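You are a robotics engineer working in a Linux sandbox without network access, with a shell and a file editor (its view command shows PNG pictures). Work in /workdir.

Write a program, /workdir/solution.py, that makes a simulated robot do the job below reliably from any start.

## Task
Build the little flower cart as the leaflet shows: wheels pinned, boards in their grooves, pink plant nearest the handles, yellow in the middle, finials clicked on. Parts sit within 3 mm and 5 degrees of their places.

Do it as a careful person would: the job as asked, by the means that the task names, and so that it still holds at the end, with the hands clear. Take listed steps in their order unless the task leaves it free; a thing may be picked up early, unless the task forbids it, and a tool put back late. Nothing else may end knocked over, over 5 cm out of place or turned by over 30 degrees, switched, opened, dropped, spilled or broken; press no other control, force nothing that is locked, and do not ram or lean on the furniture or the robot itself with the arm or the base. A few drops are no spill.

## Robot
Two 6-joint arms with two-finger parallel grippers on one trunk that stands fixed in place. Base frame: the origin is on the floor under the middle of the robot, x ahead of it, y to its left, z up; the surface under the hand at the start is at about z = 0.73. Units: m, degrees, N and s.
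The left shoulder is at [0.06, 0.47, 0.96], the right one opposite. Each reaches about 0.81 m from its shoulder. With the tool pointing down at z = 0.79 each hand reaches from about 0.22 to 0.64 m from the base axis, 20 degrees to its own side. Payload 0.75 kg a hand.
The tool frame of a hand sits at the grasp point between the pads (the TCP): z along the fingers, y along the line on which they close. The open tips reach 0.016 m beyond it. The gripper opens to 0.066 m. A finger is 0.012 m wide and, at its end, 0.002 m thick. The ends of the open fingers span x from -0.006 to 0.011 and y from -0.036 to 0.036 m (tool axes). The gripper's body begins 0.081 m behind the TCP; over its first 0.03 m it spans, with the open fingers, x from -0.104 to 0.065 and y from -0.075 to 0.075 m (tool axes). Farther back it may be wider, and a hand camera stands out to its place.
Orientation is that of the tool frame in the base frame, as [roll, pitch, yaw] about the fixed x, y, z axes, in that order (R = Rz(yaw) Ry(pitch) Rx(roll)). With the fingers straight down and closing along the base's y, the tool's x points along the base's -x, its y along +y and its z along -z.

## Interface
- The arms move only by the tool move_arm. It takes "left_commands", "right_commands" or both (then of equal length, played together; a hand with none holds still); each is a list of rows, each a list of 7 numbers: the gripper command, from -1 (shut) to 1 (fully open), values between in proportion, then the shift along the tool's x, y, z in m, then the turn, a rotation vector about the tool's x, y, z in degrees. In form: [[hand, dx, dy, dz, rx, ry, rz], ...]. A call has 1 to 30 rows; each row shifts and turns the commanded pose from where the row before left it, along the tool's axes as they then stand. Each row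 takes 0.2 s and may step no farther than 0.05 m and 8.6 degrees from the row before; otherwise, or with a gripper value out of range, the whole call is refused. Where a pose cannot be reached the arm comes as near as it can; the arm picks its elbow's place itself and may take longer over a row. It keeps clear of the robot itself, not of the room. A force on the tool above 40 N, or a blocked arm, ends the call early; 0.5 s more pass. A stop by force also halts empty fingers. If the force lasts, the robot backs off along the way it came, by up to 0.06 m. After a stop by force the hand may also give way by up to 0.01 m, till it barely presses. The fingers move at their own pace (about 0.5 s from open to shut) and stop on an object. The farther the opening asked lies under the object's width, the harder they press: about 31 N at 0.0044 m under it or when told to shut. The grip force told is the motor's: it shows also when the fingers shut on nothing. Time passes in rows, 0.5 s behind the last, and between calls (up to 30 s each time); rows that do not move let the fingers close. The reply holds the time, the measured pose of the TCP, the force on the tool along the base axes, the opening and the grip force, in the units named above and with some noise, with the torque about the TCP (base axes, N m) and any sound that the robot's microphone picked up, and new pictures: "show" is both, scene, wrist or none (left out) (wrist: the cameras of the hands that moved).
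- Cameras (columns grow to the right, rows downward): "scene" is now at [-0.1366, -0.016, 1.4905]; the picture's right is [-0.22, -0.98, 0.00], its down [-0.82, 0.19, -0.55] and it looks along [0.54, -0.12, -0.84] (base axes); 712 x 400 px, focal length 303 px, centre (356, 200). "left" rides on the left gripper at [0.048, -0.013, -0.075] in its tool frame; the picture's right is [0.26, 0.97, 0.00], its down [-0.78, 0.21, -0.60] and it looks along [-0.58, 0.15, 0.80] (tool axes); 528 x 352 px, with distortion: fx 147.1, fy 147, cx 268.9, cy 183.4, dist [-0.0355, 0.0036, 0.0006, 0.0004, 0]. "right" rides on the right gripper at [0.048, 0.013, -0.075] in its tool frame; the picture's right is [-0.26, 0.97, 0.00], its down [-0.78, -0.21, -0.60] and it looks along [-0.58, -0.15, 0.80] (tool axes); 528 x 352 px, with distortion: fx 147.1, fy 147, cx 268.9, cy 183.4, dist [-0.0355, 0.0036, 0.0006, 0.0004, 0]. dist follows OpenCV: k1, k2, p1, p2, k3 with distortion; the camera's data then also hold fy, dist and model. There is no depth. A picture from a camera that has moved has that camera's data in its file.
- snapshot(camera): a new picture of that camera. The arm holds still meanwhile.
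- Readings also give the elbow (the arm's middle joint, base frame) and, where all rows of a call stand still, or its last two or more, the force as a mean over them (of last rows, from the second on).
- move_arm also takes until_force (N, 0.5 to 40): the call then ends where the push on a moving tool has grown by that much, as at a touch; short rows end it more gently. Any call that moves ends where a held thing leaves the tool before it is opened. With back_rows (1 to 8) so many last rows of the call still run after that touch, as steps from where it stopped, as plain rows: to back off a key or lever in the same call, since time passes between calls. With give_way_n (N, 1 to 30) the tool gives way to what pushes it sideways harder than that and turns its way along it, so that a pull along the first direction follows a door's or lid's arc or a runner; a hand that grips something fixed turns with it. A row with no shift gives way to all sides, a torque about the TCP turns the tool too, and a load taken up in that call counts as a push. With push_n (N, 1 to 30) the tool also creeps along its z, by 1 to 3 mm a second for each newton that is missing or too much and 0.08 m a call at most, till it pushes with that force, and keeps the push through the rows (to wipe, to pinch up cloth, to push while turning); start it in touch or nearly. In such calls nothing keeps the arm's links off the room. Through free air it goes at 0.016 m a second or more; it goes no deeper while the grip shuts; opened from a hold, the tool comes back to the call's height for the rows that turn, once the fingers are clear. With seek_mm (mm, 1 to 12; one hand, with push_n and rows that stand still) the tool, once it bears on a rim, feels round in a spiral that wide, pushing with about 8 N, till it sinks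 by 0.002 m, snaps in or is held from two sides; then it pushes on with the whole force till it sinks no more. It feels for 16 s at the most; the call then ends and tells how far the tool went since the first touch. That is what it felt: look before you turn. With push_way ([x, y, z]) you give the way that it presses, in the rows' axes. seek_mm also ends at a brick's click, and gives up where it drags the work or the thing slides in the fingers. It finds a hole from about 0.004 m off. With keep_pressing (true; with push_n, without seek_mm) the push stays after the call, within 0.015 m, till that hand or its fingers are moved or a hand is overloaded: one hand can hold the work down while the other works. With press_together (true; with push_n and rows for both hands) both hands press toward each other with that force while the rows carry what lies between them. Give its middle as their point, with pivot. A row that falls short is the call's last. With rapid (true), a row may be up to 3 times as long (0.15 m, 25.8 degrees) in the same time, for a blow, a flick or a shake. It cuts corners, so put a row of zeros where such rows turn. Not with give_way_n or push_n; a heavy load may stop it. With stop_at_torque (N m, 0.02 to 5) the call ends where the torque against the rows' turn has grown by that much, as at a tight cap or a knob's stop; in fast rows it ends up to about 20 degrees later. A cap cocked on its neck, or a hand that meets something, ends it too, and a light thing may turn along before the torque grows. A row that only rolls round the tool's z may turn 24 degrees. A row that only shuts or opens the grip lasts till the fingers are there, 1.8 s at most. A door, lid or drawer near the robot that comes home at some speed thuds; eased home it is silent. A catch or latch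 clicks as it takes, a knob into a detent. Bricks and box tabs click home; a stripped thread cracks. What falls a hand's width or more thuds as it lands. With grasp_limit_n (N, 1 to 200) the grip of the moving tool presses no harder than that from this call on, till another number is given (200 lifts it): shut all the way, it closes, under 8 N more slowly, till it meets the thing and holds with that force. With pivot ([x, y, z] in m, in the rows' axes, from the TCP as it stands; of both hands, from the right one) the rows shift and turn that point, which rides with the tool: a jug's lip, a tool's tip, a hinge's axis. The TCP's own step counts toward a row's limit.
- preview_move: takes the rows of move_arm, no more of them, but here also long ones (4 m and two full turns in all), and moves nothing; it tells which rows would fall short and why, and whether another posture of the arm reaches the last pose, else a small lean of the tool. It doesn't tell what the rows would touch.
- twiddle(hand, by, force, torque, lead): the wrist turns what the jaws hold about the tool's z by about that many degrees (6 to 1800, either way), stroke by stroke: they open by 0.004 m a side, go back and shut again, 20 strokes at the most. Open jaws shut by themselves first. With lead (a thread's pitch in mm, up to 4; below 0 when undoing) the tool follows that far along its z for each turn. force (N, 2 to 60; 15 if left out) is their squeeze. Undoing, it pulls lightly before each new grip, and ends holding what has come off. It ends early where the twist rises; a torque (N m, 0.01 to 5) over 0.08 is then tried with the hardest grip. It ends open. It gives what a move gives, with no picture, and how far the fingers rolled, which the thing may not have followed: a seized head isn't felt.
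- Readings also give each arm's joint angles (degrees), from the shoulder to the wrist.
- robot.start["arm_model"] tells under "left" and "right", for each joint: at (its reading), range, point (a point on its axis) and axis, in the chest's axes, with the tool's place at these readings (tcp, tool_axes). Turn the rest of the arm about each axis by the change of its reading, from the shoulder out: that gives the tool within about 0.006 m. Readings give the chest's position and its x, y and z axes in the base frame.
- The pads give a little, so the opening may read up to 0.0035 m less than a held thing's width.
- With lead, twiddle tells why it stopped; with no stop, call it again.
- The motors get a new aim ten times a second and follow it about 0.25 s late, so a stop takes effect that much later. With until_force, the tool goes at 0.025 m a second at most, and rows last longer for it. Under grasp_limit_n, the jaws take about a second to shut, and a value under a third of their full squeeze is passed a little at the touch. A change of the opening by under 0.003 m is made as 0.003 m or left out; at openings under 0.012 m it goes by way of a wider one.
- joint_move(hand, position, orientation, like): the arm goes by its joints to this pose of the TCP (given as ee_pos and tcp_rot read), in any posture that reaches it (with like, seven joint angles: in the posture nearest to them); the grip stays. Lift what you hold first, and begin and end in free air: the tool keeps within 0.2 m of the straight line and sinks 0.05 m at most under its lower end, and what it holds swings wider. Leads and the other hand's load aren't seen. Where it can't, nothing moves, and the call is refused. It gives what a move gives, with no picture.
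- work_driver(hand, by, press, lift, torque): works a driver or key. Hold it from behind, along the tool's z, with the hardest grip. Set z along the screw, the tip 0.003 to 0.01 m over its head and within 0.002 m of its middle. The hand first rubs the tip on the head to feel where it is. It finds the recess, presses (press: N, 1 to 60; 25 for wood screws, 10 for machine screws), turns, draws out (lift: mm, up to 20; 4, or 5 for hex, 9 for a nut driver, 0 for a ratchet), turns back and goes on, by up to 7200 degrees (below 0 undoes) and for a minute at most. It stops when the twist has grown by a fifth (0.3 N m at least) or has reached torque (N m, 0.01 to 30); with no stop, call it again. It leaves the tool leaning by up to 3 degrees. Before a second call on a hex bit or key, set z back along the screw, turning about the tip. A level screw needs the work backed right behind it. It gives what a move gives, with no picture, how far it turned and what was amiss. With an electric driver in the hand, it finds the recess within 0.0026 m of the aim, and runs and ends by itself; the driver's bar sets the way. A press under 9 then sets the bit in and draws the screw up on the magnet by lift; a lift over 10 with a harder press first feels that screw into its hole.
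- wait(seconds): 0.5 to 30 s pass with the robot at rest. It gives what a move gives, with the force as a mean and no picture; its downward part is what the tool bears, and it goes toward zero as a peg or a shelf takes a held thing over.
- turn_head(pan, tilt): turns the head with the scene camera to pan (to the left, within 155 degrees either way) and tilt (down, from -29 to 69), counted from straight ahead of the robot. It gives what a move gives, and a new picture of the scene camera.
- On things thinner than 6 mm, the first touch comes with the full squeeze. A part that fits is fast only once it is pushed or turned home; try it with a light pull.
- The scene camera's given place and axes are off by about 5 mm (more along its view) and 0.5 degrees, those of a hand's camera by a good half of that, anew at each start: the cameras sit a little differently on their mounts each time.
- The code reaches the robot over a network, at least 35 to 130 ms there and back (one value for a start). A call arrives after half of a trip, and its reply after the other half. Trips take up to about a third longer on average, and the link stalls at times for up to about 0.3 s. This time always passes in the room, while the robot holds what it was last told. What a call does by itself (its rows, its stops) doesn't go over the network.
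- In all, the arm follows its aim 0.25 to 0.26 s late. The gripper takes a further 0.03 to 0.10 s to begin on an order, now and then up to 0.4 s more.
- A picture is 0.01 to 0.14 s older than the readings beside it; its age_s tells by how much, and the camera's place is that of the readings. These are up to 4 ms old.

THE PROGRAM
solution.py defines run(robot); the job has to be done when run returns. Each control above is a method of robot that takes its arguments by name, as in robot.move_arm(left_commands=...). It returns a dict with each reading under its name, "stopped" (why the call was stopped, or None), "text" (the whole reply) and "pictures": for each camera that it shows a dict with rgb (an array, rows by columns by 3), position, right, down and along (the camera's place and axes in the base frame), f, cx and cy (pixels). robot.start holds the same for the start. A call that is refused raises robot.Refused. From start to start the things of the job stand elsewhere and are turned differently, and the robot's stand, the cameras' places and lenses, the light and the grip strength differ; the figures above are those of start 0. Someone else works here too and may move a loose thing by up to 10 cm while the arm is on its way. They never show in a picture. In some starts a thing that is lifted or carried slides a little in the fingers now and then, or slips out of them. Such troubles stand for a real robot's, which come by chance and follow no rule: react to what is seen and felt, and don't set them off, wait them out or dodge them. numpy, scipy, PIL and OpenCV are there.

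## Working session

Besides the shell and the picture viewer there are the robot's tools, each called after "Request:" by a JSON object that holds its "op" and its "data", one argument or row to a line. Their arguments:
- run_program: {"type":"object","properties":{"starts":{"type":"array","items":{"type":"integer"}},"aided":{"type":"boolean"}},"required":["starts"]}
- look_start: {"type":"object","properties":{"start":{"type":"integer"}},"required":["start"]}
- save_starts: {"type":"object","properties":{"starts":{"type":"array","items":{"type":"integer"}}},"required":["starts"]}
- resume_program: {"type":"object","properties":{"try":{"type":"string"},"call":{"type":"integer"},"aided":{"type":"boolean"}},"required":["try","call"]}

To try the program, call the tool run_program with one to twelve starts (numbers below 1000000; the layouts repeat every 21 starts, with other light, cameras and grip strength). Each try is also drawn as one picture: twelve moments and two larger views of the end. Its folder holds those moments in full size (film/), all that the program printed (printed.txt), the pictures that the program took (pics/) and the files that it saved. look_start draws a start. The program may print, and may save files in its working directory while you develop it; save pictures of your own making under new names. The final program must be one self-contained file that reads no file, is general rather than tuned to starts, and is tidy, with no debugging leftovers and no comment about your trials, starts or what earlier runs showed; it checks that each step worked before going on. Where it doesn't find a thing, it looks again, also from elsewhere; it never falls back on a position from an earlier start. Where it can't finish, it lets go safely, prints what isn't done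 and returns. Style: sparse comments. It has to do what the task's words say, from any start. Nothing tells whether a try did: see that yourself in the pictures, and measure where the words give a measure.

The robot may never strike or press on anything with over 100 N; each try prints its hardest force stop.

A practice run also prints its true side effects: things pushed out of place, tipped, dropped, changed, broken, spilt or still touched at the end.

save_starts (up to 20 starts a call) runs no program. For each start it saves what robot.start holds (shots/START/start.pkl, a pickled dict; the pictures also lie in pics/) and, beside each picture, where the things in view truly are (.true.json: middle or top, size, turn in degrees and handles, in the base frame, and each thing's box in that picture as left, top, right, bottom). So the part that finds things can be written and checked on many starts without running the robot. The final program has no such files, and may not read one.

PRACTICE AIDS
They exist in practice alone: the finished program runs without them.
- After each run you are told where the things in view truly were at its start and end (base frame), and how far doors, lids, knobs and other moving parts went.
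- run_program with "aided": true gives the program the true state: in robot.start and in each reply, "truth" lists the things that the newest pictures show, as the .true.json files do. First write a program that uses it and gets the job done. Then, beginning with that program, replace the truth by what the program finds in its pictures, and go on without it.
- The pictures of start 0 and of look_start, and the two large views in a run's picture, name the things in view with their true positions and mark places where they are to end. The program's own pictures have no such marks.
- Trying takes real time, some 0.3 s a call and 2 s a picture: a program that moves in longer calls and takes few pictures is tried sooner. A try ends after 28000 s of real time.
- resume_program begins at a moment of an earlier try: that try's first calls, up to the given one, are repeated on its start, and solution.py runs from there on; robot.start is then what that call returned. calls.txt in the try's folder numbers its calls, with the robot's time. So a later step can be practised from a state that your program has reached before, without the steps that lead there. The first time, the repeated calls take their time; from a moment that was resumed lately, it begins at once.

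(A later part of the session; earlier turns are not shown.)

View /workdir/pics/a.png

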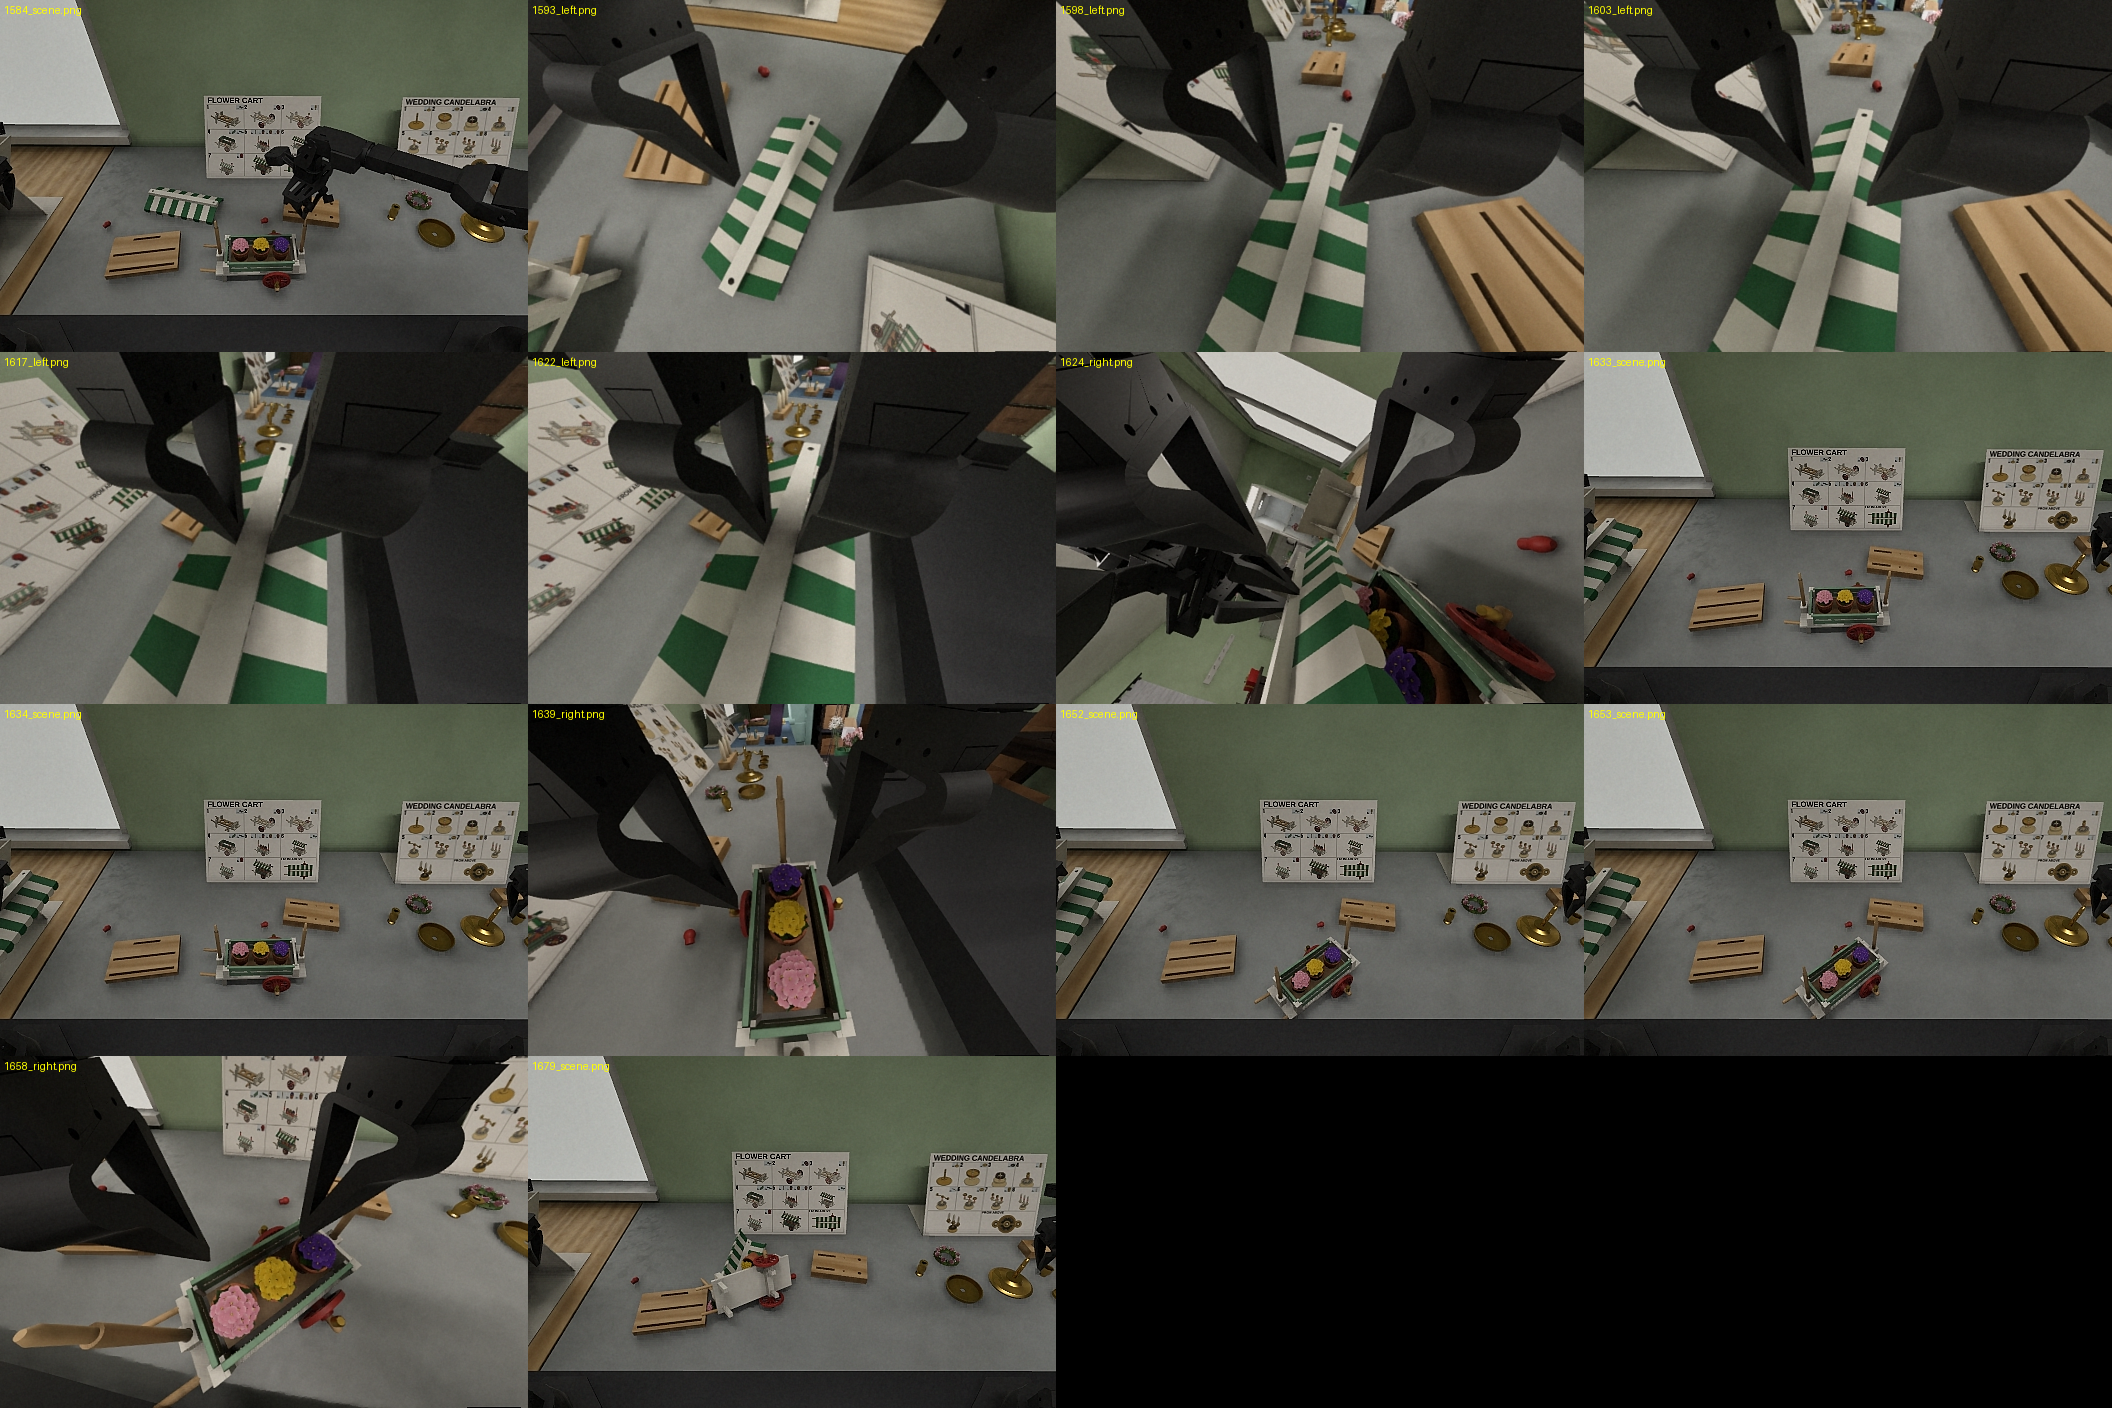

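```bash
cd /workdir && cat dev/50_arm.py; sed -n '/^class Room/,/^class Grasp/p' dev/55_plan.py | head -150
```

```text
# ---------------------------------------------------------------- the arms

UPPER, FORE, HAND, KINK = np.hypot(0.3, 0.06), 0.3, 0.1997, np.arctan2(0.06, 0.3) / DEG
LOWEST, HIGHEST = np.array([[-150, -90, 27, -120, 14, -168], [150, 68.8, 165, 120, 118, 168]])
LEEWAY = np.array([3, 1.3, 3, 3, 3, 3])
LEVER = np.array([9, 9, 6, 3.5, 3.5, 1.5]) * MM
SAG = np.array([0, 1.92, 1.5, 7.2, 4.4, 0])
PAD, WIDEST, SHUT, SQUEEZE = np.array([3.4, 0, 16]) * MM, 0.066, 0.001, 0.0045


class Trouble(Exception):
    """A step did not work out; it may be tried anew."""


class Missing(Trouble):
    """A search of the whole table has not turned up a part."""


class Halted(Trouble):
    """The robot ended a move early."""


def chain(shoulder, q):
    """Each joint's axis and place, and the tool's pose."""
    A = rz(q[0])
    elbow = shoulder + A @ ry(q[1] + KINK)[:, 2] * UPPER
    B = A @ ry(q[1] + q[2] - 90)
    wrist = elbow + B[:, 0] * FORE
    C = B @ rx(q[3]) @ ry(q[4])
    axes = np.array([EZ, A[:, 1], A[:, 1], B[:, 0], C[:, 1], C[:, 0]])
    return axes, np.array([shoulder, shoulder, elbow, wrist, wrist, wrist]), pose(wrist + C[:, 0] * HAND, C @ rx(q[5]) @ ry(90))


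def solve(shoulder, T):
    """The joint angles for poses of the tool, with the wrist bent downward; NaN where it is too far."""
    x, y, z, p = np.moveaxis(T[..., :3, :], -1, 0)
    w = p - z * HAND - shoulder
    d = np.linalg.norm(w, axis=-1)
    d = np.where((d > 0.1) & (d < UPPER + FORE), d, np.nan)
    lean = np.arccos(w[..., 2] / d) - np.arccos((UPPER ** 2 + d * d - FORE ** 2) / (2 * UPPER * d))
    bend = np.arccos((d * d - UPPER ** 2 - FORE ** 2) / (2 * UPPER * FORE))
    side = unit(cross(EZ, w))
    ahead = cross(side, EZ) * np.sin(lean + bend)[..., None] + EZ * np.cos(lean + bend)[..., None]
    zs, zu, za, ya, xa = ((a * b).sum(-1) for a, b in ((z, side), (z, cross(ahead, side)), (z, ahead), (y, ahead), (x, ahead)))
    return np.stack([np.arctan2(w[..., 1], w[..., 0]), lean - KINK * DEG, bend + KINK * DEG,
                     np.arctan2(zs, -zu), np.arccos(np.clip(za, -1, 1)), np.arctan2(ya, -xa)], -1) / DEG


def told_pose(reply, side):
    return pose(reply[side + '_ee_pos'], Rotation.from_euler('xyz', reply[side + '_tcp_rot'], degrees=True).as_matrix())


class Servo:
    """How far the joints stay behind their orders, from weight and friction; refined with every free move."""

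    def __init__(self):
        self.k, self.P = np.zeros(13), np.diag([0.05] * 12 + [0.02]) ** 2

    def weigh(self, sigma):
        self.k[12] = self.P[12] = self.P[:, 12] = 0
        self.P[12, 12] = sigma ** 2

    def terms(self, q, way):
        axes, places, T = chain(np.zeros(3), q)
        arm = -cross(axes, places[3] + 0.06 * T[:3, 2] - places)[:, 2]
        upper = 0.55 * np.hypot(*places[2, :2]) * np.sign(q[1] + KINK) * np.eye(6)[1]
        give = way * (0, 1.19, 0, 0, 0, 0) - SAG
        newton = -cross(axes, T[:3, 3] - places)[:, 2] * give / 13
        return give * (arm + upper) + way * (0.15, 0.13, 0.41, 0.14, 0.19, 0.2), np.c_[np.eye(6), np.diag(way), newton]

    def lag(self, q, way):
        usual, H = self.terms(q, way)
        return usual + H @ self.k

    def learn(self, q, way, lag):
        axes, places, T = chain(np.zeros(3), q)
        scatter = np.linalg.solve(np.c_[cross(axes, T[:3, 3] - places), axes].T, np.diag(sigmas(0.35, 0.15))) / DEG
        H, surprise = self.terms(q, way)[1], lag - self.lag(q, way)
        self.P[:6, :6] += np.eye(6) * 0.006 ** 2
        S = H @ self.P @ H.T + scatter @ scatter.T + np.diag(np.where(abs(way) < 1, 1, 0.03) ** 2)
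        K = np.linalg.solve(S, H @ self.P).T
        if surprise @ np.linalg.solve(S, surprise) < 40:
            self.k, self.P = self.k + K @ surprise, self.P - K @ S @ K.T


class Arm:
    """An arm whose true posture is its reading plus estimated offsets."""

    DRIFT = sigmas(1.0, 0.3)

    def __init__(self, world, robot, side):
        self.world, self.robot, self.side = world, robot, side
        s = 1 if side == 'left' else -1
        self.signs = np.array([-s, 1, 1, -s, 1, -s])
        self.shoulder = np.array([0.06, s * 0.47, 0.96])
        self.offsets, self.drift = np.zeros(6), np.zeros(6)
        self.k_offsets, self.k_drift = world.allot(np.array([1.0, 1.0, 1.2, 3, 3, 3]) * DEG), world.allot(self.DRIFT)
        axes = [[s * 0.2566, -0.7755, -0.5769], [0.9665, s * 0.2049, s * 0.1544], [0, -0.5972, 0.8021]]
        self.mount = pose((0.048, -s * 0.013, -0.075), Rotation.from_matrix(axes).as_matrix())
        self.camera = Thing(world, side, None, self, self.mount, sigmas(2.5, 0.4))
        self.palm = Thing(world, 'palm', PALM, self, pose())
        self.fingers = [Thing(world, 'finger', shape, self, pose()) for shape in FINGERS]
        self.load = self.grasp = self.q = self.command = None
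        self.grip, self.mishaps, self.view = 1.0, 0, View(robot.start['pictures'][side])
        self.servo, self.way = Servo(), np.zeros(6)
        self.read(robot.start)
        world.arms.append(self)

    def read(self, reply):
        self.gap = reply[self.side + '_finger_gap']
        for s, finger in zip((-1, 1), self.fingers):
            finger.T = pose((0, s * self.gap / 2, 0))
        self.stands_at(told_pose(reply, self.side), np.delete(reply[self.side + '_joint angles'], 2) * self.signs)

    def stands_at(self, T, roughly=None):
        q = solve(self.shoulder, T)
        if roughly is not None and not abs(q - roughly).max() < 5:
            q = roughly
        kept = 1 if self.q is None else np.exp(-np.linalg.norm((q - self.q) * LEVER) / 0.4)
        P, k = self.world.P, self.k_drift
        P[k] *= kept
        P[:, k] *= kept
        P[k, k] += np.diag(self.DRIFT ** 2) * (1 - kept ** 2)
        self.q, self.drift, self.known = q, self.drift * kept, None

    def amend(self, d):
        self.offsets = self.offsets + d[self.k_offsets] / DEG
        self.drift, self.known = self.drift + d[self.k_drift], None

    def unsettle(self):
        for k, sigma in ((self.k_offsets, np.array([0.3, 0.3, 0.3, 1, 1, 1]) * DEG), (self.k_drift, self.DRIFT * 1.5)):
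            self.world.P[k, k] += np.diag(sigma ** 2)
        self.camera.loosen(sigmas(0.5, 0.1))

    def posture(self):
        return self.q + self.offsets

    def tool(self, posture):
        return nudged(chain(self.shoulder, posture)[2], self.drift)

    def pose(self):
        if self.known is None:
            self.known = self.tool(self.posture())
        return self.known

    def jacobian(self):
        axes, places, T = chain(self.shoulder, self.posture())
        J = np.zeros((6, World.SIZE))
        J[:, self.k_offsets] = np.c_[cross(axes, T[:3, 3] - places), axes].T
        J[:, self.k_drift] = np.eye(6)
        return J

    def postures(self, tools):
        """The postures for true poses of the tool."""
        T = tools.copy()
        T[..., :3, :3], T[..., :3, 3] = turn(-self.drift[3:]) @ T[..., :3, :3], T[..., :3, 3] - self.drift[:3]
        return solve(self.shoulder, T)

    def reach(self, T):
        q = self.postures(T)
        return q if ((q > LOWEST - 5) & (q - self.offsets < HIGHEST + LEEWAY)).all() else None

    def strain(self, tools):
        """How awkward poses of the tool are; infinite if out of reach."""
        q = self.postures(tools)
        over = np.maximum(LOWEST + (10, 10, 16, 50, 22, 25) - q, q - HIGHEST + (10, 12, 10, 50, 15, 25))
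        cost = np.maximum(0, over) ** 2 @ (0.01, 0.01, 0.004, 0.0004, 0.003, 0.002) + (q[..., 5] / 200) ** 2
        return np.where(((q > LOWEST) & (q - self.offsets < HIGHEST)).all(-1), cost + 3 * (1 + tools[..., 2, 2]), np.inf)

    def links(self, posture):
        _, places, _ = chain(self.shoulder, posture)
        return [(LINK, pose(a, frame(b - a))) for a, b in (places[1:3], places[2:4])]

    def bodies(self, T):
        """The hand and the links with the tool at T."""
        posture = self.reach(T)
        return [(t.shape, T @ t.T) for t in (self.palm, *self.fingers)] + ([] if posture is None else self.links(posture))

    def beads(self):
        return hand_beads(self.gap, self.load and (self.load.shape, self.load.T))

    def call(self, control, **arguments):
        try:
            reply = getattr(self.robot, control)(**arguments)
        except self.robot.Refused as refusal:
            self.world.berth = min(self.world.berth + 0.005, 0.04)
            raise Trouble(f'{self.side} arm: {refusal}')
        for arm in self.world.arms:
            arm.read(reply)
        self.world.snaps += reply['text'].partition('heard:')[2].partition('\n')[0].count('snap')
        if reply['stopped']:
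            self.command = None
            raise Halted(f'{self.side} arm: {reply["stopped"]}')
        return reply

    def rows(self, rows):
        return self.call('move_arm', **{self.side + '_commands': rows})

    def order(self, command):
        T = chain(self.shoulder, command)[2]
        self.call('joint_move', hand=self.side, position=T[:3, 3].tolist(), like=np.insert(command * self.signs, 2, 0).tolist(),
                  orientation=Rotation.from_matrix(T[:3, :3]).as_euler('xyz', degrees=True).tolist())
        self.command = command

    def relax(self):
        """Orders the arm to where it is, so that it neither presses nor creeps."""
        self.way = np.zeros(6)
        self.order(self.q + self.servo.lag(self.q, self.way))

    def step(self, posture, free=True):
        """A short move to a true posture. Friction is taken up first in the joints that turn back."""
        target = posture - self.offsets
        way = np.clip((target - self.q) * LEVER / 0.0003, -1, 1)
        if (abs(way - self.way) * (0, 1, 0.5, 0, 0, 0)).max() > 0.8:
            self.order(self.q + self.servo.lag(self.q, way * (0, 0.75, 0.5, 0, 0, 0)))
        self.way = way
        self.order(target + self.servo.lag(target, way))
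        if free:
            self.servo.learn(target, way, self.command - self.q)

    def follow(self, postures):
        """A long move through true postures, one a row."""
        if self.command is None:
            self.command = self.q
            self.relax()
        targets, rows = np.array(postures) - self.offsets, []
        ways = np.clip(np.diff([self.q, *targets], axis=0) * LEVER / 0.0003, -1, 1)
        A = chain(self.shoulder, self.command)[2]
        for target, way in zip([self.q, *targets[:-1]], [ways[0], *ways[:-1]]):
            d = offset(A, chain(self.shoulder, target + self.servo.lag(target, way))[2])
            n = int(max(np.linalg.norm(d[:3]) / 0.048, np.linalg.norm(d[3:]) / DEG / 8.3)) + 1
            steps = [inv(nudged(A, d * i / n)) @ nudged(A, d * (i + 1) / n) for i in range(n)]
            rows += [[self.grip, *step[:3, 3].tolist(), *(rotvec(step) / DEG).tolist()] for step in steps]
            A, self.way = nudged(A, d), way
        for i in range(0, len(rows), 30):
            self.rows(rows[i:i + 30])
        self.step(postures[-1])

    def glide(self, T, stride=0.012, free=True):
        """Goes straight to a true pose of the tool, in steps."""
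        A = self.pose()
        d = offset(A, T)
        n = int(max(np.linalg.norm(d[:3]), 0.15 * np.linalg.norm(d[3:])) / stride) + 1
        postures = [self.reach(nudged(A, d * (i + 1) / n)) for i in range(n)]
        if any(q is None for q in postures):
            raise Trouble(f'the {self.side} arm cannot reach so far')
        for q in postures:
            self.step(q, free)

    def press(self, posture, newtons):
        """Bears straight down on what the fingers touch in this posture."""
        axes, places, T = chain(self.shoulder, posture)
        target, give = posture - self.offsets, -cross(axes, T[:3, 3] - places)[:, 2] * SAG / 13 * newtons
        self.way = np.clip(give * LEVER / 0.0003, -1, 1)
        self.order(target + self.servo.lag(target, self.way) + give)

    def miss(self, T, points):
        """How far points on the tool are from where they would be at the pose T."""
        return put(T, points) - put(self.pose(), points)

    def check_hold(self):
        part = self.load
        if self.gap < SHUT:
            self.load, part.awry = None, True
            part.lose()
            self.servo.weigh(0.02)
            raise Trouble(f'the {part.name} slipped out')
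        if self.gap < self.grasp.width - SQUEEZE:
            part.awry = True
            raise Trouble(f'the {part.name} has slid in the fingers')

    def jaws(self, gap):
        self.grip = float(np.clip(2 * gap / WIDEST - 1, -1, 1))
        self.rows([[self.grip, 0, 0, 0, 0, 0, 0]])

    def open_wide(self):
        if self.grip < 1 and not self.load:
            self.jaws(WIDEST)
class Room:
    """What one arm has to keep clear of. The other arm gets a wider berth, or the robot refuses to move."""

    def __init__(self, arm, without=(), more=(), alone=False):
        self.arm, world = arm, arm.world
        without = [arm, *without, *(world.arms if alone else ())]
        self.bodies = [(t.shape, t.pose()) for t in world.solids() if not any(map(t.rides_on, without))]
        self.bodies += [*more, *((shape, pose()) for shape in (BEYOND, *world.strangers)), *(() if alone else world.links(arm))]
        self.limbs = [body for body in self.bodies if body[0] in (PALM, LINK, *FINGERS)]

    def clearance(self, postures, balls):
        points, radii = [], []
        for q in postures:
            _, places, T = chain(self.arm.shoulder, q)
            points += [put(T, balls[:, :3]), np.linspace(places[2], places[3], 8)]
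            radii += [balls[:, 3], np.full(8, 0.05)]
        points, radii = np.concatenate(points), np.concatenate(radii)
        return min((points[:, 2] - radii).min() - TABLE, gaps(self.bodies, points, radii).min(),
                   gaps(self.limbs, points, radii + self.arm.world.berth).min())

    def between(self, a, b):
        n = int(max(np.linalg.norm((b - a) * LEVER) / 0.02, abs(b - a).max() / 6.5)) + 1
        return list(np.linspace(a, b, n + 1)[1:])

    def raised(self, q):
        """Postures like q with the hand backed off, higher up or drawn in."""
        _, places, T = chain(self.arm.shoulder, q)
        inward = unit((self.arm.shoulder - places[3]) * (1, 1, 0))
        shifts = [EZ * up + inward * back
                  for up, back in ((0.05, 0), (0.05, 0.03), (0.11, 0.03), (0.11, 0.09), (0.18, 0.08), (0.22, 0.18))]
        for by in shifts + [-0.05 * T[:3, 2], 0.08 * inward]:
            p = solve(self.arm.shoulder, shifted(T, by))
            if p[2] > LOWEST[2] - 5:
                yield np.clip(np.r_[p[:3], q[3:] if abs(p[3] - q[3]) > 40 else p[3:]], LOWEST - 5, HIGHEST + LEEWAY)

    def route(self, goal, balls, effort):
        """Postures from here to the goal that keep well clear, or None. Trees are grown from both ends till they meet."""
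        ends, rng = (self.arm.posture(), goal), np.random.default_rng(0)
        gap = [self.clearance([q], balls) for q in ends]

        def far(a, b):
            return np.linalg.norm((a - b) * LEVER)

        def free(a, b):
            steps = self.between(a, b)
            return all(self.clearance([q], balls) > min(0.02, *(g - 0.002 + 0.08 * far(q, end) for end, g in zip(ends, gap)))
                       for _, q in sorted(enumerate(steps), key=lambda step: (step[0] * 0.618 + 0.5) % 1))

        trees = [[[end]] + [[end, q] for q in self.raised(end) if free(end, q)] for end in ends]
        pairs = sorted(itertools.product(*trees),
                       key=lambda pair: sum(map(far, pair[0] + pair[1][:0:-1], pair[0][1:] + pair[1][::-1])))
        for i in range(effort):
            for out, back in pairs:
                if free(out[-1], back[-1]):
                    way, postures = out + back[::-1], []
                    while len(way) > 1:
                        k = next(k for k in range(len(way) - 1, 0, -1) if k == 1 or free(way[0], way[k]))
                        postures, way = postures + self.between(way[0], way[k]), way[k:]
                    return postures
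            mine, others, pairs = trees[i % 2], trees[1 - i % 2], []
            twig = mine[int(len(mine) * rng.random() ** 0.6)]
            pull = (0, -10, 5, 0, 0, 0) + 0.2 * (ends[1 - i % 2] - twig[-1])
            q = np.clip(twig[-1] + rng.random() * (rng.normal(size=6) * (12, 12, 18, 20, 18, 30) + pull), LOWEST, HIGHEST)
            if chain(self.arm.shoulder, q)[1][3, 0] > 0.1 and free(twig[-1], q):
                mine.append(twig + [q])
                pairs = [(mine[-1], min(others, key=lambda other: far(other[-1], q)))[::1 - 2 * (i % 2)]]
        return None


# ---------------------------------------------------------------- ways to hold the parts

ROUGH = 5  # the least cost of a hold that is good only for moving a part about on the table


def pinch(point, closing, approach, depth):
    """The tool's pose with its fingertips `depth` mm beyond a point."""
    y, z = unit(closing), unit(approach)
    R = np.stack([cross(y, z), y, z], 1)
    return pose((np.array(point) + z * depth) * MM - R @ PAD, R)


class Grasp:
```

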